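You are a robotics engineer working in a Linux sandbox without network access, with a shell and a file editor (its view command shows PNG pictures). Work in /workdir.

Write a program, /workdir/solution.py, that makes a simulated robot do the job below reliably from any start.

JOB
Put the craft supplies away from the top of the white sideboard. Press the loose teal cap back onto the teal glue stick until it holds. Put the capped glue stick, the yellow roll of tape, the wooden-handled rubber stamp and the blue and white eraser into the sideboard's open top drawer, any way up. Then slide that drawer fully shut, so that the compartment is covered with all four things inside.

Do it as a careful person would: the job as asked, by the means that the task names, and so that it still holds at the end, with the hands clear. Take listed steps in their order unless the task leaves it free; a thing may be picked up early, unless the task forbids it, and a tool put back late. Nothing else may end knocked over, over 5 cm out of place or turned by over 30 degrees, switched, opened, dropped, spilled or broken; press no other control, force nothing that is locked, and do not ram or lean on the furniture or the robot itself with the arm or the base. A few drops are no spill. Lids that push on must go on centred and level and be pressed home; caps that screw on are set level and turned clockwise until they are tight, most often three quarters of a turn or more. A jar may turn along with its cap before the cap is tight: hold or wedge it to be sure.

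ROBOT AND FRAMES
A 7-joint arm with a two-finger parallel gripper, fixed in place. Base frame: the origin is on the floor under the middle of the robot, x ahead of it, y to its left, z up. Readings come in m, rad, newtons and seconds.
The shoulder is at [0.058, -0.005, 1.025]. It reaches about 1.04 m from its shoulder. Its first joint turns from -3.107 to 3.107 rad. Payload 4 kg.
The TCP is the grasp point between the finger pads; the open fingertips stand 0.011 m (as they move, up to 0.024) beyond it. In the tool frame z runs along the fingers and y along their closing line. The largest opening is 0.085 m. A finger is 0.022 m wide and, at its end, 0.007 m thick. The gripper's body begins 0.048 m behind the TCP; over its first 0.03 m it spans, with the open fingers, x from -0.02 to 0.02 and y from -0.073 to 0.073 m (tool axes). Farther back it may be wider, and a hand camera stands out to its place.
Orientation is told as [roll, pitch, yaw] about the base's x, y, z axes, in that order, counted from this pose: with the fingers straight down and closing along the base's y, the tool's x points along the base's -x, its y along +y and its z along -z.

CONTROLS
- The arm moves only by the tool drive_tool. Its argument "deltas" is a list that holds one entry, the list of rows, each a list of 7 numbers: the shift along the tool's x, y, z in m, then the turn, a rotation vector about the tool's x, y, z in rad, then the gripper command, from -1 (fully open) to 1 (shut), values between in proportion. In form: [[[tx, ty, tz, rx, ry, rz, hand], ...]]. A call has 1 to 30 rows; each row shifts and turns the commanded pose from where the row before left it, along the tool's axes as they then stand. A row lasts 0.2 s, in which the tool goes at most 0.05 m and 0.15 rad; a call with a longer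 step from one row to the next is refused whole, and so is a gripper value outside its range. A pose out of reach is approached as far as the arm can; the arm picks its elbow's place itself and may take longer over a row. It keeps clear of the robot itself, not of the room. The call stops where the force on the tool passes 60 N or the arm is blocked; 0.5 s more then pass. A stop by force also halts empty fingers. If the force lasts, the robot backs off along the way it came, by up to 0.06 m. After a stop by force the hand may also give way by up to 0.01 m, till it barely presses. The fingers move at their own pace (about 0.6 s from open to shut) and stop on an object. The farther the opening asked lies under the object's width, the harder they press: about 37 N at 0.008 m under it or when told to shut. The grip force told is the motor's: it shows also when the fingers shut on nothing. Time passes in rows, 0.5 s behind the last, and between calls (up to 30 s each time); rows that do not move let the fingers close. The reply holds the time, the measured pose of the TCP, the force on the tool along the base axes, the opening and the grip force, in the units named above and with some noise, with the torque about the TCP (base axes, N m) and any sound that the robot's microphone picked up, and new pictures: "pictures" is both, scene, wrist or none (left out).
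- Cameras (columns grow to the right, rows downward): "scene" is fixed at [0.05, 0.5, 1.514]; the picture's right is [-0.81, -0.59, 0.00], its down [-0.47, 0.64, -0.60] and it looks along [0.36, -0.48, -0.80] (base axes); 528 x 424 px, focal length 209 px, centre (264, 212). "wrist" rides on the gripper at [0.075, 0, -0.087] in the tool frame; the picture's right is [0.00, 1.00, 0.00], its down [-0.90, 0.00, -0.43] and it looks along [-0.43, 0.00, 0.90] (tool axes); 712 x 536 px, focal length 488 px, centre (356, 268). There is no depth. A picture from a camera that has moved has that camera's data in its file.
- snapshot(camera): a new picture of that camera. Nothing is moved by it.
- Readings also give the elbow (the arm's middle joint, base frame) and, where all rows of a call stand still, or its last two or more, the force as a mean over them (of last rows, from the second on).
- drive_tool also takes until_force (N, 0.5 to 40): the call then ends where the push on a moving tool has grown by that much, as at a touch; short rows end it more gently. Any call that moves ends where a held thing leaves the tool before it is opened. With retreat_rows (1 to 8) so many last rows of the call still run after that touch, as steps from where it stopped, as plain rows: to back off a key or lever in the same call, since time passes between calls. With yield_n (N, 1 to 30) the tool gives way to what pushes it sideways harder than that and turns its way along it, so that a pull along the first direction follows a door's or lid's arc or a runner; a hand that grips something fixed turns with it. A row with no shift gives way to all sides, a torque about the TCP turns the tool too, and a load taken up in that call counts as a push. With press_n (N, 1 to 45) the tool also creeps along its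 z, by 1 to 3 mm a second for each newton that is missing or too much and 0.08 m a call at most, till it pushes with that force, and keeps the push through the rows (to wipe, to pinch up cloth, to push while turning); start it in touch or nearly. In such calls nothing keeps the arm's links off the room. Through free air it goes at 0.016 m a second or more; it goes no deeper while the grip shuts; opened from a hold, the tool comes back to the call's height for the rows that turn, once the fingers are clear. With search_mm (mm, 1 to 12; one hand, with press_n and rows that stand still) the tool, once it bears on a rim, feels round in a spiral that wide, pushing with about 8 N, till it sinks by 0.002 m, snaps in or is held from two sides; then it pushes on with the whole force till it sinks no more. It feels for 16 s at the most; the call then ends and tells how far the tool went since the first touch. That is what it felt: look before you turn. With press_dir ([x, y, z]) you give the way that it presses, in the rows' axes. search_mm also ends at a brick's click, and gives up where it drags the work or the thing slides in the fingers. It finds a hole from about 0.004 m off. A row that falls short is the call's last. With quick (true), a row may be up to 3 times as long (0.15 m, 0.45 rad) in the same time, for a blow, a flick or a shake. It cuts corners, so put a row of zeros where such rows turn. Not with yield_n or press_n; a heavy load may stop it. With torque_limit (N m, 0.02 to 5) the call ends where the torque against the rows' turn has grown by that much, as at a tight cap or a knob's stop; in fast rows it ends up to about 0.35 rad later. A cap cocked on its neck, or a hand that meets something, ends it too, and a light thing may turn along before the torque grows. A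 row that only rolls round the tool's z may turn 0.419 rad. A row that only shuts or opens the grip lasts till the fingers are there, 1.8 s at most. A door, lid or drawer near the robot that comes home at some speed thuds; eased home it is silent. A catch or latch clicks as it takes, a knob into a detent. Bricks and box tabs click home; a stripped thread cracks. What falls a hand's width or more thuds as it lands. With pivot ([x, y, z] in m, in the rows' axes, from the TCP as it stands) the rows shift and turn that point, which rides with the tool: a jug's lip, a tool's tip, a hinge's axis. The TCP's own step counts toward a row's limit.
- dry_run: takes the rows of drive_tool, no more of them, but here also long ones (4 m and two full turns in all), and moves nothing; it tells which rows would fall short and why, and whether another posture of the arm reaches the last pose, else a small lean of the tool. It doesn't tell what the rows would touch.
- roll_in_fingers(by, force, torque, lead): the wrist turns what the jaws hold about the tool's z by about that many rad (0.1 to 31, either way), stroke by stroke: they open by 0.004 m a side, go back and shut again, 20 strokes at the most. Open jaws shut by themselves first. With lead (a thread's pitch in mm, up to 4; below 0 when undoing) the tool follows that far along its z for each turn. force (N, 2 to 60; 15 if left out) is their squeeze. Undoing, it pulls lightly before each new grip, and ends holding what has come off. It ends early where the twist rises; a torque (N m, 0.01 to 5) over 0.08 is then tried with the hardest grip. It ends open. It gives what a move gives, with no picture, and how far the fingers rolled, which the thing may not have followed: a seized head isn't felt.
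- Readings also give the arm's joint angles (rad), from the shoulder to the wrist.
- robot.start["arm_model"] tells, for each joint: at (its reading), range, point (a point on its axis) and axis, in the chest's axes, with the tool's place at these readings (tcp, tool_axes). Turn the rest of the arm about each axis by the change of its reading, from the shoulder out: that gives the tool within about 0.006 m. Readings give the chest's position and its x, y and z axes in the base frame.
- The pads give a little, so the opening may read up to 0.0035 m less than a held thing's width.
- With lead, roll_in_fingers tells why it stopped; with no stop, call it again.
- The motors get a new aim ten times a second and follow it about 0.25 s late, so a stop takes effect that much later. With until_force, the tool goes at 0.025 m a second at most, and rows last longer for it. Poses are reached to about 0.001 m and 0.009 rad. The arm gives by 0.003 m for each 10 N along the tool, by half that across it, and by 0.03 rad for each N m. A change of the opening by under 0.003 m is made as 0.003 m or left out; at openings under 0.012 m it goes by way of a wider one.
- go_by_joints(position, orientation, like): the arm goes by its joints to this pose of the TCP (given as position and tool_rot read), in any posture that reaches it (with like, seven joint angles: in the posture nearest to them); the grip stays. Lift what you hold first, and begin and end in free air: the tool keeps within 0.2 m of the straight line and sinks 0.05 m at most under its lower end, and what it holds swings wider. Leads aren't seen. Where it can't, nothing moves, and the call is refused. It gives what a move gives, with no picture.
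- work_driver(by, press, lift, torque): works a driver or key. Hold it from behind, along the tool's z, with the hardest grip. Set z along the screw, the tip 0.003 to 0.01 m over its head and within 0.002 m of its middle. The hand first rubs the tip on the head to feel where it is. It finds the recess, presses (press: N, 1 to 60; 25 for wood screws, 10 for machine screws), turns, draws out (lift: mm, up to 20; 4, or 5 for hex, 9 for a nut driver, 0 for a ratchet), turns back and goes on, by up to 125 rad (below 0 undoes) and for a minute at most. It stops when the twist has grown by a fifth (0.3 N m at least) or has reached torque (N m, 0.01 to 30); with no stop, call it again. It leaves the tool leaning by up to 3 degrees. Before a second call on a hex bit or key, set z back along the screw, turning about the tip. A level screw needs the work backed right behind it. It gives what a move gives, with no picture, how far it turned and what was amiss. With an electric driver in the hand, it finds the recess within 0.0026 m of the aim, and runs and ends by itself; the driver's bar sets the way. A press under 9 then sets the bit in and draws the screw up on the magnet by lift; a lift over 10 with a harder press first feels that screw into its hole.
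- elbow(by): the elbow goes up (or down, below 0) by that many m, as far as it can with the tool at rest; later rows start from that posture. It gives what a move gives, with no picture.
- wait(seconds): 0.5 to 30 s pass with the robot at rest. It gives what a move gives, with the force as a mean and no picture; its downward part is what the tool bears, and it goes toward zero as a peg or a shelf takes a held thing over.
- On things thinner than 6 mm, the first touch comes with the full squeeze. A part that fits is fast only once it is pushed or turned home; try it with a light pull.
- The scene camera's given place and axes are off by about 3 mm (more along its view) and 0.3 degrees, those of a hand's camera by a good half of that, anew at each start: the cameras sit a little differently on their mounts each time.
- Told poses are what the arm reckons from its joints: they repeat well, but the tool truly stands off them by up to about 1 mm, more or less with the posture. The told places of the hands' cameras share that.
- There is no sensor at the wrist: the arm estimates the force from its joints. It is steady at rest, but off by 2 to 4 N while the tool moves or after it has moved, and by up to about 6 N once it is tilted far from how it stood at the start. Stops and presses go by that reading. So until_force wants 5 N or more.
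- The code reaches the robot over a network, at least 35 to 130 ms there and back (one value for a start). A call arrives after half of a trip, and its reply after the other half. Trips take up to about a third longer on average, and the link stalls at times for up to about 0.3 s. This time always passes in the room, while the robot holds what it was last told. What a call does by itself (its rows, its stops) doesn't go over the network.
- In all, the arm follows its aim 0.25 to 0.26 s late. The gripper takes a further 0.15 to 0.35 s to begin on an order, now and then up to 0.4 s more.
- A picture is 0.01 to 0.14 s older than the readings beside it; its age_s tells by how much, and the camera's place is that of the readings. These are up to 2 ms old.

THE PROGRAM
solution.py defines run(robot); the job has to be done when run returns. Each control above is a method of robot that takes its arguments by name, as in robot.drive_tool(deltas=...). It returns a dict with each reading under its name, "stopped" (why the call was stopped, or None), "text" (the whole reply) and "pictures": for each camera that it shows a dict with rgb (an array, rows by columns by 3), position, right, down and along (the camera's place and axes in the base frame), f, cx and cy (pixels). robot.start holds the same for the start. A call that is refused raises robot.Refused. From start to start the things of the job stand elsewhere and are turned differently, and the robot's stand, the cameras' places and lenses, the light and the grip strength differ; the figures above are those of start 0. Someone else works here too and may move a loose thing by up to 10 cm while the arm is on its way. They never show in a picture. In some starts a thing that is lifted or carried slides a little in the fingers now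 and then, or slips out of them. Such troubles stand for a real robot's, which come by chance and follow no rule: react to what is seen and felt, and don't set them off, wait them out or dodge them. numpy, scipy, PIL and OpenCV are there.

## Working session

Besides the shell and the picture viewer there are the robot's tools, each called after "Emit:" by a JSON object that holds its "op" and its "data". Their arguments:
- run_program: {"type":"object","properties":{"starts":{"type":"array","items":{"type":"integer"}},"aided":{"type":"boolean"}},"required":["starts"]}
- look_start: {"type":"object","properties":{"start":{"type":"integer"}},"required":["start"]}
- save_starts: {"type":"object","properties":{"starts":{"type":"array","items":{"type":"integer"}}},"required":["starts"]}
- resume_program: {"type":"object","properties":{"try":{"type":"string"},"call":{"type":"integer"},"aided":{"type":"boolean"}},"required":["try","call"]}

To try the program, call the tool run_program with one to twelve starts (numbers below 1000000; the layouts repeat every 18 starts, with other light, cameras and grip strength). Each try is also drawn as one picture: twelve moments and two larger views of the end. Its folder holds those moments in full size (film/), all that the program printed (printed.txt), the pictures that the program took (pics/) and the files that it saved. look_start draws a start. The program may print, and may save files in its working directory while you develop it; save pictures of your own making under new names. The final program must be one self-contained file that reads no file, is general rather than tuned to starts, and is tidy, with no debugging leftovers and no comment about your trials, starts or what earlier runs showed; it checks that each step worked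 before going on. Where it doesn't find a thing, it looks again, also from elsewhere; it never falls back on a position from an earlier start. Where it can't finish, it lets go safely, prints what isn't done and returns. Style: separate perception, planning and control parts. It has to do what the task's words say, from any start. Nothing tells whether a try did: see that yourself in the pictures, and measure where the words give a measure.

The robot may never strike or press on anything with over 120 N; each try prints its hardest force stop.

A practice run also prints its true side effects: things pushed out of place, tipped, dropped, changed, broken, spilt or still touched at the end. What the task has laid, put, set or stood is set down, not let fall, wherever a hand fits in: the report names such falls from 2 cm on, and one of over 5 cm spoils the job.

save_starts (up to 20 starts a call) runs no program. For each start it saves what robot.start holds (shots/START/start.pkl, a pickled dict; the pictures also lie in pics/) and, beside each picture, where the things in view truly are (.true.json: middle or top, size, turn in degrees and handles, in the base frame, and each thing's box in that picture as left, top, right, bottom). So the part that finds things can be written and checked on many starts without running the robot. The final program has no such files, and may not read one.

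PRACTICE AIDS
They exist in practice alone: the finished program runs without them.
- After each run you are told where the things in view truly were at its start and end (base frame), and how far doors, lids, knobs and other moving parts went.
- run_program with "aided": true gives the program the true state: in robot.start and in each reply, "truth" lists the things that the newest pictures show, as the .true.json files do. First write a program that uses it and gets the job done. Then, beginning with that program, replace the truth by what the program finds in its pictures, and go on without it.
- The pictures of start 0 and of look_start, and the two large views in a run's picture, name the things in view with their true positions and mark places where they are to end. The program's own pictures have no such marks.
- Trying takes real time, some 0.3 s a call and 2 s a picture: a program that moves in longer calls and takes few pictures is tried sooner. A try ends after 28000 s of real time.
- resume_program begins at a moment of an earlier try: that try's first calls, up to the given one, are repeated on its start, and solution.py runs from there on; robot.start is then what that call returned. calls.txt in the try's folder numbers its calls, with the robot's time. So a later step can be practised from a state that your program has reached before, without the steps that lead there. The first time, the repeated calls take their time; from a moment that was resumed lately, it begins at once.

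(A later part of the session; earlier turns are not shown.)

```bash
cd /workdir && cat src/e_find.py src/f_rims.py
```

```text
LIKE_ENOUGH = {"teal": 0.48, "yellow": 0.58, "blue": 0.45, "wood": 0.7}
WHITE_ENDS = {ERASER: 1, OPEN_STICK: 3}     # the part that tells a thing's two ends apart


def match(view, kind, pose):
    """Overlap of a thing's drawn colour with the colour seen around it: (overlap, share in view).
    A part of a larger patch of that colour does not count."""
    spot = pose.outer(kind.spot)
    scale = view.scale(spot)
    shrink = max(1, int(scale / 1200))
    half = int((kind.span / 2 * 1.25 + 0.008) * scale / shrink)
    origin = np.round(view.project(spot)).astype(int) - half * shrink
    first = np.maximum(-(origin // shrink), 0)
    last = np.minimum((view.size - 1 - origin) // shrink + 1, 2 * half)
    if (last <= first).any():
        return 0.0, 0.0
    drawn = np.zeros((2 * half, 2 * half), np.uint8)
    bodies = [(pose.outer(points), coloured) for points, coloured in kind.parts]
    bodies.sort(key=lambda body: -np.linalg.norm(body[0].mean(0) - view.camera.p))
    for points, coloured in bodies:
        fill_hull(drawn, (view.project(points) - origin) / shrink, int(coloured))
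    rim = 2 * max(2, round(0.006 * scale / shrink)) + 1
    around = cv2.dilate(drawn, np.ones((rim, rim), np.uint8))
    inside = np.s_[first[1]:last[1], first[0]:last[0]]
    low, high = origin + first * shrink, origin + (last - 1) * shrink + 1
    window = np.s_[low[1]:high[1]:shrink, low[0]:high[0]:shrink]
    colour, visible = view.colour(kind.colour)[window], drawn[inside] & view.clear[window]
    both, area = float((colour * visible).sum()), int(visible.sum())
    spill = float((colour * around[inside]).sum()) - both
    apart = ramp(spill / (int((around[inside] & view.clear[window]).sum()) - area + 1), 0.7, 0.25)
    return apart * both / (area + spill + 1), area / (int(drawn.sum()) + 1)


def likeness(views, kind, pose):
    """From 0 to 1: how well the views that could show the thing do show it."""
    overlaps, weights = np.array([match(view, kind, pose) for view in views]).T
    if kind is OPEN_STICK:
        sight = np.array([view.camera.p - pose.outer(kind.spot) for view in views])
        slant = np.linalg.norm(np.cross(sight, pose.R[:, 2]), axis=1) / np.linalg.norm(sight, axis=1)
        weights = weights * ramp(slant, 0.15, 0.35)     # the label pales at a grazing angle
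    return float(overlaps @ weights / max(weights.sum(), 0.8))


def colour_spots(views, kind, level):
    """Places at a level over which a view has a patch of the thing's colour and about its size."""
    spots = []
    for view in views:
        scale = view.scale(view.at_level(view.centre, level)[0]) / 3
        small = cv2.resize(view.colour(kind.colour), None, fx=1 / 3, fy=1 / 3, interpolation=cv2.INTER_AREA)
        if kind is TAPE:
            hole = 2 * int(0.022 * scale) + 1
            small = cv2.morphologyEx(small, cv2.MORPH_CLOSE, cv2.getStructuringElement(cv2.MORPH_ELLIPSE, (hole, hole)))
        width = max(0.25 * kind.span * scale, 1.0)
        patch = cv2.GaussianBlur(small, (0, 0), width) - 0.8 * cv2.GaussianBlur(small, (0, 0), 2 * width)
        reach = 2 * int(width) + 1
        rows, columns = np.nonzero((patch >= cv2.dilate(patch, np.ones((reach, reach)))) & (patch > 0.04))
        spots += [(view, np.array([column, row]) * 3 + 1.0) for row, column in zip(rows, columns)]
    return spots


def find(views, kind, level, where, others=()):
    """The best match of a kind of thing that rests at a level, or None. `where` tells which
    points count; what the other things hide or explain is left out."""
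    alike = [other for other in others if other.kind.colour == kind.colour and other.middle[2] > level]
    views = [view.without(alike) for view in views]

    def thing(stance, place):
        pose = kind.resting(stance, *place, level)
        prior = bool(where(pose.outer(kind.spot))) * (0.92 if stance else 1.0)
        return Thing(kind, pose, prior * likeness(views, kind, pose))

    def improved(best, stance, place, step):
        moves = np.diag([step, step, 1.5 * step / max(kind.span / 2, 0.02)])[:3 if kind.stances[stance][1] else 2]
        for _ in range(4):
            before = best
            for move in moves:
                for other_place in (place + move, place - move):
                    other = thing(stance, other_place)
                    if other.likeness > best.likeness:
                        best, place = other, other_place
                        break
            if best is before:
                break
        return best, stance, place

    spots, trials = colour_spots(views, kind, level), []
    for stance in range(len(kind.stances)):
        height = kind.resting(stance, 0, 0, 0, level).outer(kind.spot)[2]
        places, fresh = [], []
        for view, pixel in spots:
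            point = view.at_level(pixel, height)[0]
            if where(point) and all(np.linalg.norm(point - other) > 0.008 for other in places):
                places.append(point)
                yaws = np.arange(0, kind.stances[stance][1] or 0.1, np.pi / 6)
                turned = [(thing(stance, (*point[:2], yaw)), stance, np.array([*point[:2], yaw])) for yaw in yaws]
                fresh += sorted(turned, key=lambda trial: -trial[0].likeness)[:2]
        trials += sorted(fresh, key=lambda trial: -trial[0].likeness)[:5]
    for step, keep in ((0.005, 8), (0.0025, 4), (0.0012, 2), (0.0005, 2)):
        trials.sort(key=lambda trial: -trial[0].likeness)
        trials = [improved(*trial, step) for trial in trials[:keep]]
    if not trials:
        return None
    best, stance, place = max(trials, key=lambda trial: trial[0].likeness)
    if best.likeness < LIKE_ENOUGH[kind.colour]:
        return None
    if kind is CAP:
        return cap_stance(views, best, level)
    if kind in WHITE_ENDS and kind.stances[stance][1]:
        both_ways = [best, thing(stance, place + [0, 0, np.pi])]
        return max(both_ways, key=lambda way: white_end_score(views, way))
    return best


def white_end_score(views, thing):
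    """How plainly the outline of a thing's white end shows."""
    points = thing.pose.outer(thing.kind.parts[WHITE_ENDS[thing.kind]][0])
    total = 0.0
    for view in views:
        hull = cv2.convexHull(view.project(points).astype(np.float32), returnPoints=False)[:, 0]
        sides = [(a, b) for a, b in zip(points[hull], points[np.roll(hull, 1)]) if np.linalg.norm(a - b) > 0.004]
        if sides:
            edge = joined(*(line(a, b, int(np.linalg.norm(a - b) / 0.002)) for a, b in sides))
            total += mean_sharpness([view], edge, Pose(np.zeros(3), np.eye(3)), 1.5)
    return total


def find_all(views, kinds, level, where):
    """Those of the kinds that rest at a level. Cap and stick are both teal, so each is sought
    apart from the other, in the order that explains more."""
    def in_order(order):
        things = []
        for kind in order:
            things += filter(None, [find(views, kind, level, where, things)])
        return things

    teal = [kind for kind in kinds if kind.colour == "teal"]
    pair = max(map(in_order, itertools.permutations(teal)), key=lambda things: sum(t.likeness for t in things))
    return pair + in_order([kind for kind in kinds if kind not in teal])


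class Clutter:
    """Whatever else stands on a plain surface: the cells that no view sees the surface through.
    Pictures from above tell little of heights, so all counts as low, but as tall behind `back`."""
    CELL, LOW_CELLS = 0.01, 4

    def __init__(self, views, board, low, high, things, back=np.inf):
        self.frame, self.low, self.high = board.frame, np.array(low), np.array(high)
        shape = np.round((self.high - self.low) / self.CELL).astype(int)
        grid = np.indices((*shape[:2], self.LOW_CELLS)).reshape(3, -1).T
        cells = self.frame.outer(self.low + (grid + 0.5) * self.CELL)
        free, seen = np.zeros((2, len(cells)), bool)
        for view in views:
            pixels = view.project(cells)
            behind = self.frame.inner(view.at_level(pixels, low[2]))
            useful = view.shows(cells) & ((behind > self.low) & (behind < self.high))[:, :2].all(1)
            if low[2] < board.TOP:
                useful &= ~board.over_top(view.at_level(pixels, board.TOP), -0.01)
            free |= useful & (sample(view.without(things, 0.008).busy(), pixels) < 0.5)
            seen |= useful
        for thing in things:
            free |= thing.distance(cells) < 0.012
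        filled = np.zeros(shape, bool)
        filled[..., :self.LOW_CELLS] = np.logical_and.accumulate((seen & ~free).reshape(*shape[:2], -1), axis=2)
        tall = self.low[0] + np.arange(shape[0]) * self.CELL > back
        filled[tall] = filled[tall][..., :1]
        self.gap = (distance_transform_edt(~filled) - 0.7) * self.CELL if filled.any() else np.ones(shape)

    @classmethod
    def on_top(cls, views, board, things):
        return cls(views, board, (0.012, -0.74, board.TOP), (0.442, 0.74, board.TOP + 0.22), things, back=0.28)

    @classmethod
    def in_drawer(cls, views, board):
        return cls(views, board, (board.panel + 0.03, -0.2, board.FLOOR), (0, 0.2, board.FLOOR + 0.07), [])

    def distance(self, points):
        local = self.frame.inner(points)
        within = np.clip(local, self.low + self.CELL / 2, self.high - self.CELL / 2)
        gap = map_coordinates(self.gap, ((within - self.low) / self.CELL - 0.5).T, order=1, mode="nearest")
        return gap + np.linalg.norm(local - within, axis=1)


RIM_DEPTH_ERROR = 0.0024    # a cap's rims look a little small, and so put it too far away


def open_rims(view, rims, pose):
    """Those parts of a round thing's rims, given as (radius, height), that a view can see."""
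    eye, edges = pose.inner(view.camera.p), []
    for radius, z in rims:
        points, tangents = arc(radius, z)
        free = view.shows(pose.outer(points))
        for wide, above in rims:
            if above > z:
                passing = points + (eye - points) * (above - z) / (eye[2] - z)
                free &= np.hypot(*passing[:, :2].T) > wide + 0.0003
        edges.append((points[free], tangents[free]))
    return joined(*edges)


def fit_rims(view, rims, pose, reach):
    """Shifts an upright round thing on its level until its rims lie on the view's edges.
    Gives its pose and how plainly they show."""
    def shift(by):
        return pose.shifted([*by, 0.0])

    edge = open_rims(view, rims, pose)
    if len(edge[0]) < 30:
        return pose, 0.0
    steps = np.arange(-reach, reach + 1e-9, 0.0005)
    blur = max(1.4, round(0.0004 * view.scale(pose.outer(edge[0][-1])), 1))
    pose = shift(max(itertools.product(steps, steps), key=lambda by: view.sharpness(edge, shift(by), blur, 0.04)[0].sum()))
    edge = open_rims(view, rims, pose)
    if len(edge[0]) < 30:
        return pose, 0.0
    score, by = climb(lambda by: view.sharpness(edge, shift(by), 0.7 * blur, 0.04)[0].mean(), np.zeros(2), 0.0003)
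    return shift(by), score


def neck_rim(views, near):
    """The middle of an upright open stick's neck rim, where the sight lines of close views cross.
    None if they do not show it near the pose given."""
    squares, eyes = [], [view.camera.p for view in views]
    for view in views:
        pose, plainness = fit_rims(view, STICK_RIMS, near, 0.008)
        if plainness < 0.33:
            return None
        ray = pose.outer([0, 0, NECK_TOP]) - view.camera.p
        squares.append(np.eye(3) - np.outer(ray, ray) / (ray @ ray))
    rim = np.linalg.solve(sum(squares), sum(square @ eye for square, eye in zip(squares, eyes)))
    apart = max(np.linalg.norm(square @ (rim - eye)) for square, eye in zip(squares, eyes))
    return rim if apart < 0.0006 and abs(rim[2] - near.p[2] - NECK_TOP) < 0.008 else None


def cap_score(view, pose):
    """How well a view shows the cap at a pose: a plain outline, and darkness in its mouth alone."""
    pixels, normals = view.outline(pose.outer(CAP.points))
    seen = sample(view.clear, pixels) > 0.99
    if seen.mean() < 0.5:
        return 0.0
    step = normals * max(0.0008 * view.scale(pose.p), 1.3)
    (red_out, red_in), (light_out, light_in) = ([sample(image, side[seen]) for side in (pixels + step, pixels - step)]
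                                                for image in (view.chroma[..., 0], view.light))
    contrast = red_out - red_in + 0.3 * np.log((light_out + 0.05) / (light_in + 0.05))
    middle = pixels.mean(0)
    within = np.vstack([middle + share * (pixels[seen] - middle) for share in (0.25, 0.5, 0.65, 0.77, 0.87)])
    eye, rays = pose.inner(view.camera.p), view.rays(within) @ pose.R
    mouth = eye - rays * eye[2] / np.maximum(rays[:, 2:], 1e-6)
    in_mouth = ramp(np.hypot(*mouth[:, :2].T), 0.012, 0.0105) * (eye[2] < 0)
    dark = ramp(sample(view.light, within) / np.percentile(light_in, 60), 0.7, 0.45)
    return float(np.mean(contrast / (np.abs(contrast) + 0.25)) - 0.8 * np.mean(np.abs(dark - in_mouth)))


def cap_stance(views, cap, level):
    """The cap near where it was found: standing, upside down or lying, as close views from several sides show it."""
    def fit(view, axes):
        lying = abs(axes[2, 2]) < 0.5
        middle = np.array([*cap.middle[:2], level + (CAP_RADIUS if lying else CAP_HEIGHT / 2)])

        def pose(by):
            turned = turn(2, 0.25 * np.tanh(by[2])) @ axes if lying else axes
            return Pose(middle + [*by[:2], 0] - turned @ CAP.middle, turned)
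        steps = np.array([0.0012, 0.0012, 0.5][:2 + lying])
        score, by = climb(lambda by: cap_score(view, pose(by)), 0 * steps, steps)
        return score + 0.02 * axes[2, 2], pose(by)

    stances = [STANDING, turn(0, np.pi)] + [turn(2, yaw) @ ON_SIDE for yaw in np.arange(16) * np.pi / 8]
    best = max(([fit(view, axes) for view in views] for axes in stances), key=lambda fits: sum(score for score, _ in fits))
    return Thing(CAP, max(best, key=lambda one: one[0])[1], cap.likeness)


def fit_held_cap(views, mount, guess):
    """The cap's pose in the tool frame, from views of a camera mounted so.
    Between the pads it can slide, and swing about their closing line."""
    tools = [view.camera @ mount.inverse() for view in views]
    top = guess.outer([0, 0, CAP_HEIGHT])
    sight = (top - mount.p) / np.linalg.norm(top - mount.p)

    def placed(across, aside, along, swing=0.0):
        axes = turn(1, swing) @ guess.R
        return Pose(top + across * np.cross(Y_LINE[0], sight) + aside * Y_LINE[0] + along * sight
                    - axes[:, 2] * CAP_HEIGHT, axes)

    def top_score(pose, blur):
        edges = [open_rims(view, CAP_RIMS[1:], tool @ pose) for view, tool in zip(views, tools)]
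        return lambda by: sum(view.sharpness(edge, tool @ placed(*by), blur, 0.04)[0].mean()
                              for view, tool, edge in zip(views, tools, edges))

    def foot_score(pose):
        """How plainly the mouth's rim shows, where it stands clear of the top's."""
        rims = [CAP_RIMS[0], (CAP_RADIUS + 0.0005, CAP_RIMS[1][1])]
        edges = [open_rims(view, rims, tool @ pose) for view, tool in zip(views, tools)]
        plain = np.concatenate([view.sharpness(edge, tool @ pose, 1.0, 0.04)[0][edge[0][:, 2] == 0]
                                for view, tool, edge in zip(views, tools, edges)])
        return (plain - 0.15).sum() / (len(plain) + 10)

    grid = itertools.product(np.arange(-10, 11) * 0.0006, np.arange(-4, 5) * 0.0006, (-0.004, 0, 0.004, 0.008))
    by = max(grid, key=top_score(guess, 1.4))
    _, by = climb(top_score(placed(*by), 1.0), by, np.array([0.0003, 0.0003, 0.001]))
    swing = max(np.arange(-24, 25) * 0.01, key=lambda swing: foot_score(placed(*by, swing)) - 0.5 * abs(swing))
    return placed(*by, swing).shifted(-RIM_DEPTH_ERROR * sight)


def settle_depth(cap, taken, mount, rim_error, trust):
    """Pictures tell a held cap's distance less well than the height at which it was taken off the top,
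    unless it has slid since. `rim_error` is how much too high the same pictures put the stick."""
    up, sight = cap.R[:, 2], cap.p - mount.p
    higher = up @ (taken.p - cap.p) + rim_error
    return cap.shifted(trust * higher * sight / (up @ sight)) if abs(higher) < 0.0028 else cap
```

```bash
cd /workdir && cat src/g_plan.py src/h_arm.py
```

```text
# ======================================================================================
# Planning
# ======================================================================================

WIDE_OPEN = 0.085
HAND_LENGTH, WRIST_REACH = 0.3095, (0.27, 0.722)
PITCHES = np.arange(-0.55, 0.96, 0.1)
TIP_CLEARANCE = 0.003


def skin(low, high, spacing):
    """Points on the faces of a box."""
    counts = np.ceil(np.subtract(high, low) / spacing).astype(int) + 1
    grid = np.indices(counts).reshape(3, -1).T
    grid = grid[((grid == 0) | (grid == counts - 1)).any(1)]
    return np.add(low, grid / (counts - 1) * np.subtract(high, low))


def hand_points(opening, held=None):
    """Points on the hand, and on a thing that it holds, in the tool frame."""
    bodies = [skin(*box, 0.014) for box in finger_boxes(opening)] + [skin(*box, 0.03) for box in HAND_BOXES]
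    return np.vstack(bodies + ([held.pose.outer(held.kind.points)[::2]] if held else []))


class Reach:
    """What the arm can do, judged from its shoulder."""

    def __init__(self, shoulder):
        self.shoulder = shoulder

    def bearing(self, point):
        return float(np.arctan2(point[1] - self.shoulder[1], point[0] - self.shoulder[0]))

    def swing(self, pose):
        """How far the camera is turned from the arm's outer side."""
        return float(wrap(attitude_angles(pose.R)[0] - self.bearing(pose.p)))

    def strain(self, *poses):
        """0 for easy poses, rising toward the arm's limits, infinite beyond them."""
        worst = 0.0
        for pose in poses:
            wrist = pose.p - HAND_LENGTH * pose.R[:, 2] - self.shoulder
            stretch = np.linalg.norm(wrist)
            swing = abs(wrap(np.arctan2(pose.R[1, 0], pose.R[0, 0]) - self.bearing(pose.p)))
            if not WRIST_REACH[0] < stretch < WRIST_REACH[1] or swing > 2.3 or np.hypot(*wrist[:2]) < 0.18:
                return np.inf
            worst = max(worst, 0.25 * swing ** 2 + 1.5 * ramp(stretch, 0.69, 0.722) + ramp(stretch, 0.33, 0.27))
        return worst

    def between(self, start, goal, step, swing=None):
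        """Poses along a straight line; the hand turns the way that keeps its wrist off its limit."""
        first, last = attitude_angles(start.R), attitude_angles(goal.R)
        bearing = self.bearing(start.p)
        first[0] = bearing + (self.swing(start) if swing is None else swing)
        last[0] = bearing + wrap(self.bearing(goal.p) - bearing) + self.swing(goal)
        turning = np.abs(last - first).sum() / min(3.5 * step + 0.02, 0.135)
        count = max(1, int(np.ceil(max(np.linalg.norm(goal.p - start.p) / step, turning))))
        return [Pose(start.p + (goal.p - start.p) * share, attitude(*(first + (last - first) * share)))
                for share in np.arange(1, count + 1) / count]

    def through(self, stops, step):
        return [pose for a, b in zip(stops, stops[1:]) for pose in self.between(a, b, step)]


class Surroundings:
    """Everything that the hand has to keep clear of."""

    def __init__(self, board, clutter, things):
        self.board, self.clutter, self.things = board, clutter, things
        front, (rail, rail_top) = board.panel, board.RAIL
        self.body = [((0, -board.HALF_LENGTH, board.PANEL_TOP - 0.002), (board.DEPTH, board.HALF_LENGTH, board.TOP)),
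                     ((0, -board.HALF_LENGTH, 0), (board.DEPTH, -board.HALF_FLOOR, board.TOP)),
                     ((0, board.HALF_FLOOR, 0), (board.DEPTH, board.HALF_LENGTH, board.TOP))]
        self.drawer = [((front, -board.HALF_PANEL, board.PANEL_FOOT), (front + 0.03, board.HALF_PANEL, board.PANEL_TOP)),
                       ((front, board.HALF_FLOOR, board.PANEL_FOOT), (0, rail + 0.01, rail_top + 0.01)),
                       ((front, -rail - 0.01, board.PANEL_FOOT), (0, -board.HALF_FLOOR, rail_top + 0.01))]
        # Lamps, jars and the like stand along the back of the top and at its ends, and may overhang.
        self.unseen = [((0.36, -1, 0), (1, 1, 1.1)), ((0, -1, 1.0), (1, -0.54, 1.3)), ((0, 0.4, 0), (1, 1, 1.1))]

    def way_out(self, pose, points):
        """The shift that takes points of the tool frame out from under the top; zero if they are free to rise."""
        deepest = self.board.frame.inner(pose.outer(points))[:, 0].max()
        under = pose.p[2] < self.board.TOP - 0.05 and deepest > -0.012
        return -float(under) * max(deepest + 0.025, 0.045) * self.board.frame.R[:, 0]

    def way_up(self, pose, least):
        """Poses straight above one, to over the top's level and by a least rise."""
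        rise = max(self.board.TOP + 0.03 - pose.p[2], least)
        return [pose.shifted(UP * height) for height in np.arange(0.002, rise + 0.02, 0.02)]

    def crowding(self, poses, points, spare=None):
        """0 where points of the tool frame keep a good gap along these poses; about 10 at a touch."""
        def closeness(distances, gap):
            return max(0.0, 1 - float(distances.min()) / gap) ** 2

        world = np.vstack([pose.outer(points) for pose in poses])
        local = self.board.frame.inner(world)
        lift = [0, 0, 0.025 if local[:, 2].min() > self.board.TOP - 0.004 else 0.0]
        cost = 10 * max(closeness(box_distance(local + lift, *box), 0.025) for box in self.body)
        cost += sum(10 * closeness(box_distance(local, *box), 0.025) for box in self.drawer)
        cost += sum(2 * closeness(box_distance(local, *box), 0.04) for box in self.unseen)
        high = world[:, 2] > self.board.TOP + 0.055
        cost += sum(4 * closeness(clutter.distance(world) + 0.008 * high, 0.02) for clutter in self.clutter)
        for thing in self.things:
            near = world[np.abs(world - thing.middle).max(1) < 0.08]
            if thing is not spare and len(near):
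                cost += 10 * closeness(thing.distance(near), 0.016)
        return cost


def cheapest(choices, more_cost, count=6):
    """The best few of (cost, choice) pairs, once a dearer, never negative cost is added."""
    best = []
    for cost, choice in sorted(choices, key=lambda pair: pair[0]):
        if cost == np.inf or len(best) == count and cost >= best[-1][0]:
            break
        best = sorted(best + [(cost + more_cost(choice), choice)], key=lambda pair: pair[0])[:count]
    return [choice for cost, choice in best if cost < np.inf]


@dataclass
class Grasp:
    pose: Pose
    width: float
    opening: float
    hover: Pose             # from where the hand comes
    crowding: float = 0.0


def grasp_pose(point, level, yaw, pitch, grip):
    """The tool pose whose pads hold a point well without touching the surface below."""
    axes, tip = attitude(yaw, pitch), fingertip(grip.width)
    lowest = level + TIP_CLEARANCE + tip * np.cos(pitch) + 0.011 * abs(np.sin(pitch))
    height = max(point[2] + (tip - grip.depth) * np.cos(pitch), lowest)
    pad = np.array([(x, 0, tip - z) for x in np.linspace(-0.011, 0.011, 23) for z in np.linspace(0, 0.037, 38)]) @ axes.T
    level_with = np.exp(-((pad[:, 2] + height - point[2]) / 0.002) ** 2) + 1e-12
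    return Pose(np.array([*(point[:2] - level_with @ pad[:, :2] / level_with.sum()), height]), axes)


def plan_grasps(thing, reach, surroundings, purpose=lambda pose: 0.0):
    """Good ways to take a thing. `purpose` tells what a grasp costs for what is to follow."""
    choices, level = [], thing.foot
    for grip in thing.kind.grips:
        point, lines = thing.pose.outer(grip.point), grip.lines @ thing.pose.R.T
        slopes = np.abs(lines[:, 2])
        for closing in lines[slopes <= min(slopes.min() + 0.05, 0.35)]:
            for side, pitch in itertools.product((-1, 1), PITCHES):
                yaw = np.arctan2(closing[1], closing[0]) + side * np.pi / 2
                pose = grasp_pose(point, level, yaw, pitch, grip)
                hover = pose.shifted(0.065 * UP - 0.045 * pose.R[:, 2])
                cost = grip.cost + 3 * (pitch - 0.3) ** 2 + reach.strain(pose, hover) + purpose(pose)
                choices += [(cost + tight, Grasp(pose, grip.width, min(grip.width + spare, WIDE_OPEN), hover))
                            for spare, tight in ((0.026, 0.0), (0.014, 0.6))]

    def crowding(grasp):
        points = hand_points(grasp.opening)
        outward = surroundings.way_out(grasp.pose, points)
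        if outward.any():
            grasp.hover = grasp.pose.shifted(outward + 0.025 * UP)
        way = surroundings.way_up(grasp.hover, 0.0) + [grasp.hover]
        if surroundings.crowding(way, points, thing) > 9:
            return np.inf
        knock = max(0.0, 1 - thing.distance(grasp.pose.outer(PALM)).min() / 0.008)
        grasp.crowding = 10 * knock + surroundings.crowding(way + reach.between(grasp.hover, grasp.pose, 0.02), points, thing)
        return grasp.crowding if grasp.crowding < 14 else np.inf
    return cheapest(choices, crowding)


PALM = skin((-0.02, -0.02, -0.05), (0.02, 0.02, -0.048), 0.005)


def plan_set_downs(held, width, tool, spots, reach, surroundings, tilts, purpose):
    """Good tool poses at which a held thing just rests on one of the (point, cost) spots,
    with the hand's pitch changed by one of the tilts, the first for choice."""
    _, pitch, _ = attitude_angles(tool.R)
    body, choices = held.pose.outer(held.kind.points), []
    pads = np.vstack([corners(*box) for box in finger_boxes(width)])
    for yaw, tilt in itertools.product(np.arange(24) * np.pi / 12, tilts):
        if PITCHES[0] - 0.05 <= pitch + tilt <= PITCHES[-1] + 0.05:
            axes = attitude(yaw, pitch + tilt)
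            under = axes @ held.middle
            under[2] = min((body @ axes[2]).min(), (pads @ axes[2]).min())
            for point, cost in spots:
                pose = Pose(point - under, axes)
                choices.append((cost + 5 * abs(tilt - tilts[0]) + reach.strain(pose) + purpose(pose), pose))
    points = hand_points(min(width + 0.02, WIDE_OPEN), held)

    def crowding(pose):
        way = surroundings.way_up(pose, 0.06)
        return surroundings.crowding(way, points) + reach.strain(way[-1]) - min(reach.strain(way[-1]), 1.0)
    return cheapest(choices, crowding)


def drawer_spots(board, near):
    """Places on the drawer's floor as (point, cost): its middle is best, then what is near a point."""
    side = np.clip(board.frame.inner(near)[1], -0.05, 0.05)
    return [(board.frame.outer([x, y, board.FLOOR]), 30 * (x - board.panel / 2 - 0.03) ** 2 + 3 * (y - side) ** 2)
            for x in np.arange(board.panel + 0.09, -0.03, 0.025) for y in np.arange(-0.15, 0.151, 0.025)]


def top_spots(board, near):
    """Places on the top as (point, cost): near a point, and not too close to the edge."""
    spots = [(x, board.frame.outer([x, y, board.TOP])) for x in np.arange(0.04, 0.25, 0.03)
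             for y in np.arange(-0.36, 0.25, 0.03)]
    return [(spot, 3 * np.hypot(*(spot - near)[:2]) + ramp(x, 0.09, 0.03)) for x, spot in spots]


def plan_route(start, goal, points, reach, surroundings, carrying):
    """Stops from start to goal: up, across and down. A held thing goes low, and over the top
    or the drawer all the way."""
    board, routes = surroundings.board, []
    a, b = board.frame.inner([start.p, goal.p])
    level = board.FLOOR if max(a[2], b[2]) < board.TOP - 0.02 else board.TOP
    for height in np.arange(level + (0.012 if carrying else 0.06), board.TOP + 0.3, 0.02):
        first, last = (pose.shifted(UP * max(0.0, height - pose.outer(points)[:, 2].min())) for pose in (start, goal))
        stops = [start, first, last, goal]
        if carrying and (a[0] > 0.03) != (b[0] > 0.03):
            crossing = a[1] + (b[1] - a[1]) * (a[0] - 0.03) / (a[0] - b[0])
            if abs(crossing) > 0.15:
                via = board.frame.outer([0.03, np.clip(crossing, -0.15, 0.15), max(first.p[2], last.p[2])])
                stops.insert(2, Pose(via, reach.between(first, last, 1.0)[0].R))
        routes.append((6 * (height - board.TOP), stops))

    def crowding(stops):
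        way = reach.through(stops[1:-1], 0.02)
        return surroundings.crowding(way, points) + min(reach.strain(*way), 20.0)
    return cheapest(routes, crowding, 1)[0]


def viewpoint(target, heading, distance, pitch, mount, reach):
    """A tool pose from which the wrist camera, mounted so, looks at a point."""
    choices = []
    for more_pitch, more_distance, share in itertools.product((0, 0.1, 0.2, 0.3, -0.1, -0.2), (0, -0.04), (0.5, 1.0)):
        axes = attitude(heading + share * wrap(reach.bearing(target) - heading), pitch + more_pitch)
        pose = Pose(target - axes @ (mount.R[:, 2] * (distance + more_distance) + mount.p), axes)
        stretch = np.linalg.norm(pose.p - HAND_LENGTH * axes[:, 2] - reach.shoulder)
        choices.append((abs(more_pitch) - 3 * more_distance + 0.2 * share + 30 * max(0, stretch - 0.69), pose))
    return min(choices, key=lambda pair: pair[0])[1]


def plan_side_views(target, mount, reach, surroundings):
    """Tool poses from which the wrist camera looks down at a point from the left, the right, beyond and before it."""
    bearing, points = reach.bearing(target), hand_points(WIDE_OPEN)
    axes = attitude(bearing, 0.5)
    eyes = target + np.array([(-0.02, 0.115, 0.26), (-0.02, -0.115, 0.26), (0.09, 0, 0.26), (-0.11, 0, 0.26)]) @ turn(2, bearing).T
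    poses = [Pose(eye - axes @ mount.p, axes) for eye in eyes]
    return [pose for pose in poses if reach.strain(pose) + surroundings.crowding([pose], points) < 6]


def lookout(pose, aside, reach):
    """A pose like the given one, swung aside about the shoulder and drawn in to where the air is free."""
    offset = pose.p - reach.shoulder
    radius = np.clip(np.hypot(*offset[:2]), 0.33, 0.45 if aside else 0.55)
    bearing = np.clip(reach.bearing(pose.p) + aside, -1.7, 1.7)
    return Pose(reach.shoulder + turn(2, bearing) @ [radius, 0, offset[2]], turn(2, aside) @ pose.R)


def righting_tilts(thing, tool):
    """Changes of a holding hand's pitch, the best first, after which a round thing settles a quarter turn
    nearer to upright. Empty if it is upright or the hand cannot turn it so far."""
    axis, pitch = thing.pose.R[:, 2], attitude_angles(tool.R)[1]
    if thing.upright or abs(axis @ tool.R[:, 1]) > 0.15:
        return []
    way = np.sign(0.2 - pitch if axis[2] < -0.7 else axis @ np.cross(UP, tool.R[:, 1]))
    topple = np.arctan2(thing.kind.high[0], thing.kind.middle[2])
    tilts = way * (np.pi / 2 - topple * np.array([0.0, 0.14, 0.28, 0.42, 0.56]))
    return [tilt for tilt in tilts if PITCHES[0] - 0.03 < pitch + tilt < PITCHES[-1] + 0.03]


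def lying_cost(thing, reach):
    """What it costs to take a thing that lies so with a hand that can then stand it up."""
    x, y, z = thing.pose.R[:, 2]
    return 0.0 if abs(z) > 0.7 else 2 * min(reach.strain(Pose(thing.middle, attitude(np.arctan2(-y, -x), PITCHES[-1]))), 3.0)


def level_tool(cap, yaw):
    """Tool axes that hold a cap level, given its pose in the tool frame."""
    x, y, z = cap.R[:, 2]
    return attitude(yaw, np.arcsin(x), np.arctan2(-y, -z))


def capping_cost(grasp, stick, reach):
    """What a grasp of the standing cap costs for putting it on the stick."""
    pitch = attitude_angles(grasp.R)[1]
    there = Pose(stick.pose.p + (GLUE_TOP + 0.04) * UP, attitude(reach.bearing(stick.pose.p), pitch))
    return reach.strain(there) + 6 * (pitch - 0.35) ** 2


def plan_stick_views(stick, held, width, start, reach, surroundings):
    """Pairs of tool poses, the nearer first, that show the stick's neck from both sides. The cap is
    held level and, where there is room, just over the top, so that it could not fall far."""
    choices = []
    for swing, aside, height in itertools.product(np.arange(-5, 6) * 0.4, (0, -0.01, 0.01), (0.012, 0.03, 0.06, 0.098)):
        tool = level_tool(held.pose, reach.bearing(stick.pose.p) + swing)
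        feet = (stick.pose.p + height * UP + 0.047 * np.cross(tool[:, 1], UP)
                + np.outer(aside + np.array([-1, 1]) * (0.018 + 0.27 * height), tool[:, 1]))
        pair = sorted((Pose(foot - tool @ held.pose.p, tool) for foot in feet), key=lambda pose: np.linalg.norm(pose.p - start.p))
        over = Pose(stick.pose.p + NECK_TOP * UP - tool @ held.pose.p, tool)
        overhang = ramp(surroundings.board.frame.inner(feet)[:, 0].min(), 0.014, -0.004)
        choices.append((25 * height + 20 * abs(aside) + 2.5 * overhang + 0.2 * np.linalg.norm(tool - start.R)
                        + reach.strain(*pair, over), pair))
    points = hand_points(width, held)
    return cheapest(choices, lambda pair: surroundings.crowding(pair + [pair[1].shifted(0.04 * UP)], points))


def plan_hooking(tool, foot, rim, allowance):
    """Legs, as (poses, gain), that seat a cap whose mouth's middle is at `foot` in the tool frame.
    The fit is tighter than the arm is exact. So the cap comes down leaning, passes the neck's rim with
    its low lip, draws the neck against that lip, and is then levelled on the way down.
    The allowance shifts all of it outward, in mm."""
    outward = np.cross(UP, tool[:, 1])

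    def pose(lean, out, up):
        axes = Rotation.from_rotvec(0.25 * lean * tool[:, 1]).as_matrix() @ tool
        return Pose(rim + ((out + allowance) * outward + up * UP) / 1000 - axes @ foot, axes)

    # Steps are (share of the lean, mm outward, mm over the rim).
    legs = [([(0.4, -0.8, 18), (0.8, -0.8, 16), (1, -0.8, 14), (1, -0.8, 12)], 1.0),
            ([(1, -0.8, 10), (1, -0.8, 8.5)], 0.5),
            ([(1, -0.8, 6), (1, -1, 4.4), (1, -1.9, 4)], 0.5),
            ([(1, -2.3, 3), (1, -2.1, 1), (1, -1.4, -0.8)], 0.3),
            ([(1, 0.2, -1), (1, 2, -1.2)], 0.0),
            ([(1, 2, -2), (0.7, 2, -2.6), (0.4, 2, -3.3), (0, 1.8, -4.2)], 0.0),
            ([(0, 0.8, -5), (0, 0, -5.8)], 0.0)]
    return [([pose(*step) for step in steps], gain) for steps, gain in legs]


def plan_pushes(board, reach):
    """Ways to push the drawer shut with the fingertips, as lists of tool poses from just before
    its front panel to home. The hand leans more as it nears the top's edge."""
    def pose(x, y, yaw, pitch):
        axes = attitude(board.heading + yaw, pitch)
        pads = np.vstack([corners(*box) for box in finger_boxes(0.0)[::3]]) @ axes.T
        front = (pads @ board.frame.R[:, 0]).max()
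        return Pose(board.frame.outer([x - front, y, 0.735]) - axes[:, 2] * [0, 0, fingertip(0.0)], axes)

    choices = []
    for y, yaw, pitch in itertools.product((0, -0.05, 0.05, -0.1, 0.1, -0.16, 0.16), (0, -0.3, 0.3), (0.3, 0.2, 0.4)):
        way = [pose(board.panel - 0.02, y, yaw, pitch)]
        way += [pose(x, y, yaw, np.interp(x, (-0.24, -0.07), (pitch, 0.7)))
                for x in np.arange(board.FACE, board.panel, -0.03)[::-1]]
        choices.append((4 * abs(y) + abs(yaw) + abs(pitch - 0.3) + min(reach.strain(*way), 50.0), way))
    return cheapest(choices, lambda way: 0.0, 12)


# ======================================================================================
# Control
# ======================================================================================

class Stopped(Trouble):
    """A move did not run to its end."""


class Arm:
    """Drives the tool through poses, and keeps track of the pose that it was last told."""
    FAST, CAREFUL, SLOW = 0.04, 0.022, 0.008    # step of one row
    GIVE = 0.0013                               # how far the aim runs ahead of a blocked tool for each newton
    AT_REST = np.diag([-1.0, 1.0, -1.0])        # the tool axes from which readings count

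    def __init__(self, robot):
        self.robot, self.reading = robot, robot.start
        self.aim, self.asked = self.pose, WIDE_OPEN
        self.reach = Reach(np.add(robot.start["chest position"], robot.start["arm_model"]["point"][1]))
        self.mount = self.pose.inverse() @ self.view().camera

    @property
    def pose(self):
        turned = Rotation.from_euler("xyz", self.reading["tool_rot"]).as_matrix()
        return Pose(np.array(self.reading["position"], float), turned @ self.AT_REST)

    @property
    def width(self):
        return float(self.reading["grip_width"])

    @property
    def heard(self):
        return str(self.reading.get("heard") or "")

    @property
    def twisted(self):
        """Whether a joint that rolls has wound toward its end."""
        return bool((np.abs(self.reading["joint angles"][2::2]) > [1.7, 1.6, 2.3]).any())

    def near(self, pose, distance, angle):
        miss = self.pose.inverse() @ pose
        return np.linalg.norm(miss.p) < distance and Rotation.from_matrix(miss.R).magnitude() < angle

    def view(self, held=None, covered=True):
        """The newest wrist picture, with the fingers and what they hold marked as in the way."""
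        covers = [corners(*box) for box in finger_boxes(self.width)] if covered else []
        covers += [held.pose.outer(held.kind.points)] if held else []
        return View(self.reading["pictures"]["wrist"], [self.pose.outer(body) for body in covers])

    def scene_view(self):
        """The newest scene picture, with the arm marked as in the way."""
        joints = [self.reach.shoulder - 0.3 * UP, self.reach.shoulder, np.array(self.reading["elbow"]),
                  self.pose.outer([0, 0, -HAND_LENGTH]), self.pose.p]
        girth = corners([-0.055] * 3, [0.055] * 3)
        return View(self.reading["pictures"]["scene"], [np.vstack([a + girth, b + girth]) for a, b in zip(joints, joints[1:])])

    def rows(self, poses):
        hand = float(np.clip(1 - 2 * self.asked / WIDE_OPEN, -1, 1))
        steps = [before.inverse() @ after for before, after in zip([self.aim] + poses, poses)]
        return [[*step.p.tolist(), *Rotation.from_matrix(step.R).as_rotvec().tolist(), hand] for step in steps]

    def drive(self, poses, rest=0, pictures="none", **limits):
        """Goes through the poses and rests for some rows. Tells why it did not get there, if so."""
        poses = poses + [poses[-1] if poses else self.aim] * rest
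        while poses:
            batch, poses = poses[:30], poses[30:]
            try:
                self.reading = self.robot.drive_tool(deltas=[self.rows(batch)],
                                                     pictures="none" if poses else pictures, **limits)
            except self.robot.Refused as refusal:
                raise Stopped(f"a move was refused ({refusal})") from refusal
            if self.reading["stopped"] or not self.near(batch[-1], 0.02, 0.12):
                self.aim = self.pose
                return self.reading["stopped"] or "the arm fell short of a pose"
            self.aim = batch[-1]
        return None

    def go(self, *stops, step=FAST, pictures="none"):
        """Goes through free air by straight lines, and makes sure that it has arrived."""
        for _ in range(3):
            why = self.drive(self.reach.through([self.aim, *stops], step), 2, pictures)
            if why:
                raise Stopped(why)
            if self.near(stops[-1], 0.003, 0.02):
                return
            self.aim, stops = self.pose, stops[-1:]
        if not self.near(stops[-1], 0.008, 0.06):
            raise Stopped("the arm fell short of a pose")

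    def swing_to(self, goal):
        """Goes to a pose high in free air, ending with the elbow up and the wrist in mid range."""
        try:
            self.reading = self.robot.go_by_joints(
                position=goal.p.tolist(), orientation=Rotation.from_matrix(goal.R @ self.AT_REST).as_euler("xyz").tolist(),
                like=[self.reach.bearing(goal.p), 0.2, 0.0, 1.6, 0.0, 0.9, 0.0])
        except self.robot.Refused:
            return False
        self.aim = self.pose
        return self.near(goal, 0.02, 0.12)

    def raise_elbow(self):
        """Brings the elbow back on top if it has swung aside."""
        wrist = self.pose.outer([0, 0, -HAND_LENGTH]) - self.reach.shoulder
        aside = np.cross(UP, wrist) @ (self.reading["elbow"] - self.reach.shoulder) / np.hypot(*wrist[:2])
        if abs(aside) > 0.09:
            with contextlib.suppress(self.robot.Refused):
                self.reading = self.robot.elbow(by=0.25)

    def look(self, held=None):
        why = self.drive([], 1, "wrist")
        if why:
            raise Stopped(why)
        return self.view(held=held)

    def can_do(self, stops):
        """Whether the arm could go through these poses."""
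        way = self.reach.through([self.aim, *stops], 0.05)
        way = way[::-max(1, int(np.ceil(len(way) / 28)))][::-1]
        try:
            return not self.robot.dry_run(deltas=[self.rows(way)]).get("would fall short")
        except self.robot.Refused:
            return False

    def set_fingers(self, opening):
        self.asked = opening
        self.drive([], 5)

    def shift(self, by):
        """Moves slowly by a shift, close to other things."""
        return self.drive(self.reach.between(self.aim, self.aim.shifted(by), self.SLOW))

    def feel(self, by, force):
        """Moves slowly by a shift until something resists. Tells whether something did."""
        return bool(self.drive(self.reach.between(self.aim, self.aim.shifted(by), 0.005), until_force=force))

    def thread(self, legs, point):
        """Leads a point of the tool frame along (poses, gain) legs. After each leg that share of the miss
        is taken off the following ones. Tells whether nothing held the point up."""
        bias = np.zeros(3)
        for poses, gain in legs:
            if self.drive([pose.shifted(-bias) for pose in poses], 2):
                return False
            miss = self.pose.outer(point) - poses[-1].outer(point)
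            if gain < 1 and miss[2] > 0.0018:
                return False
            bias += gain * miss
        return True
```

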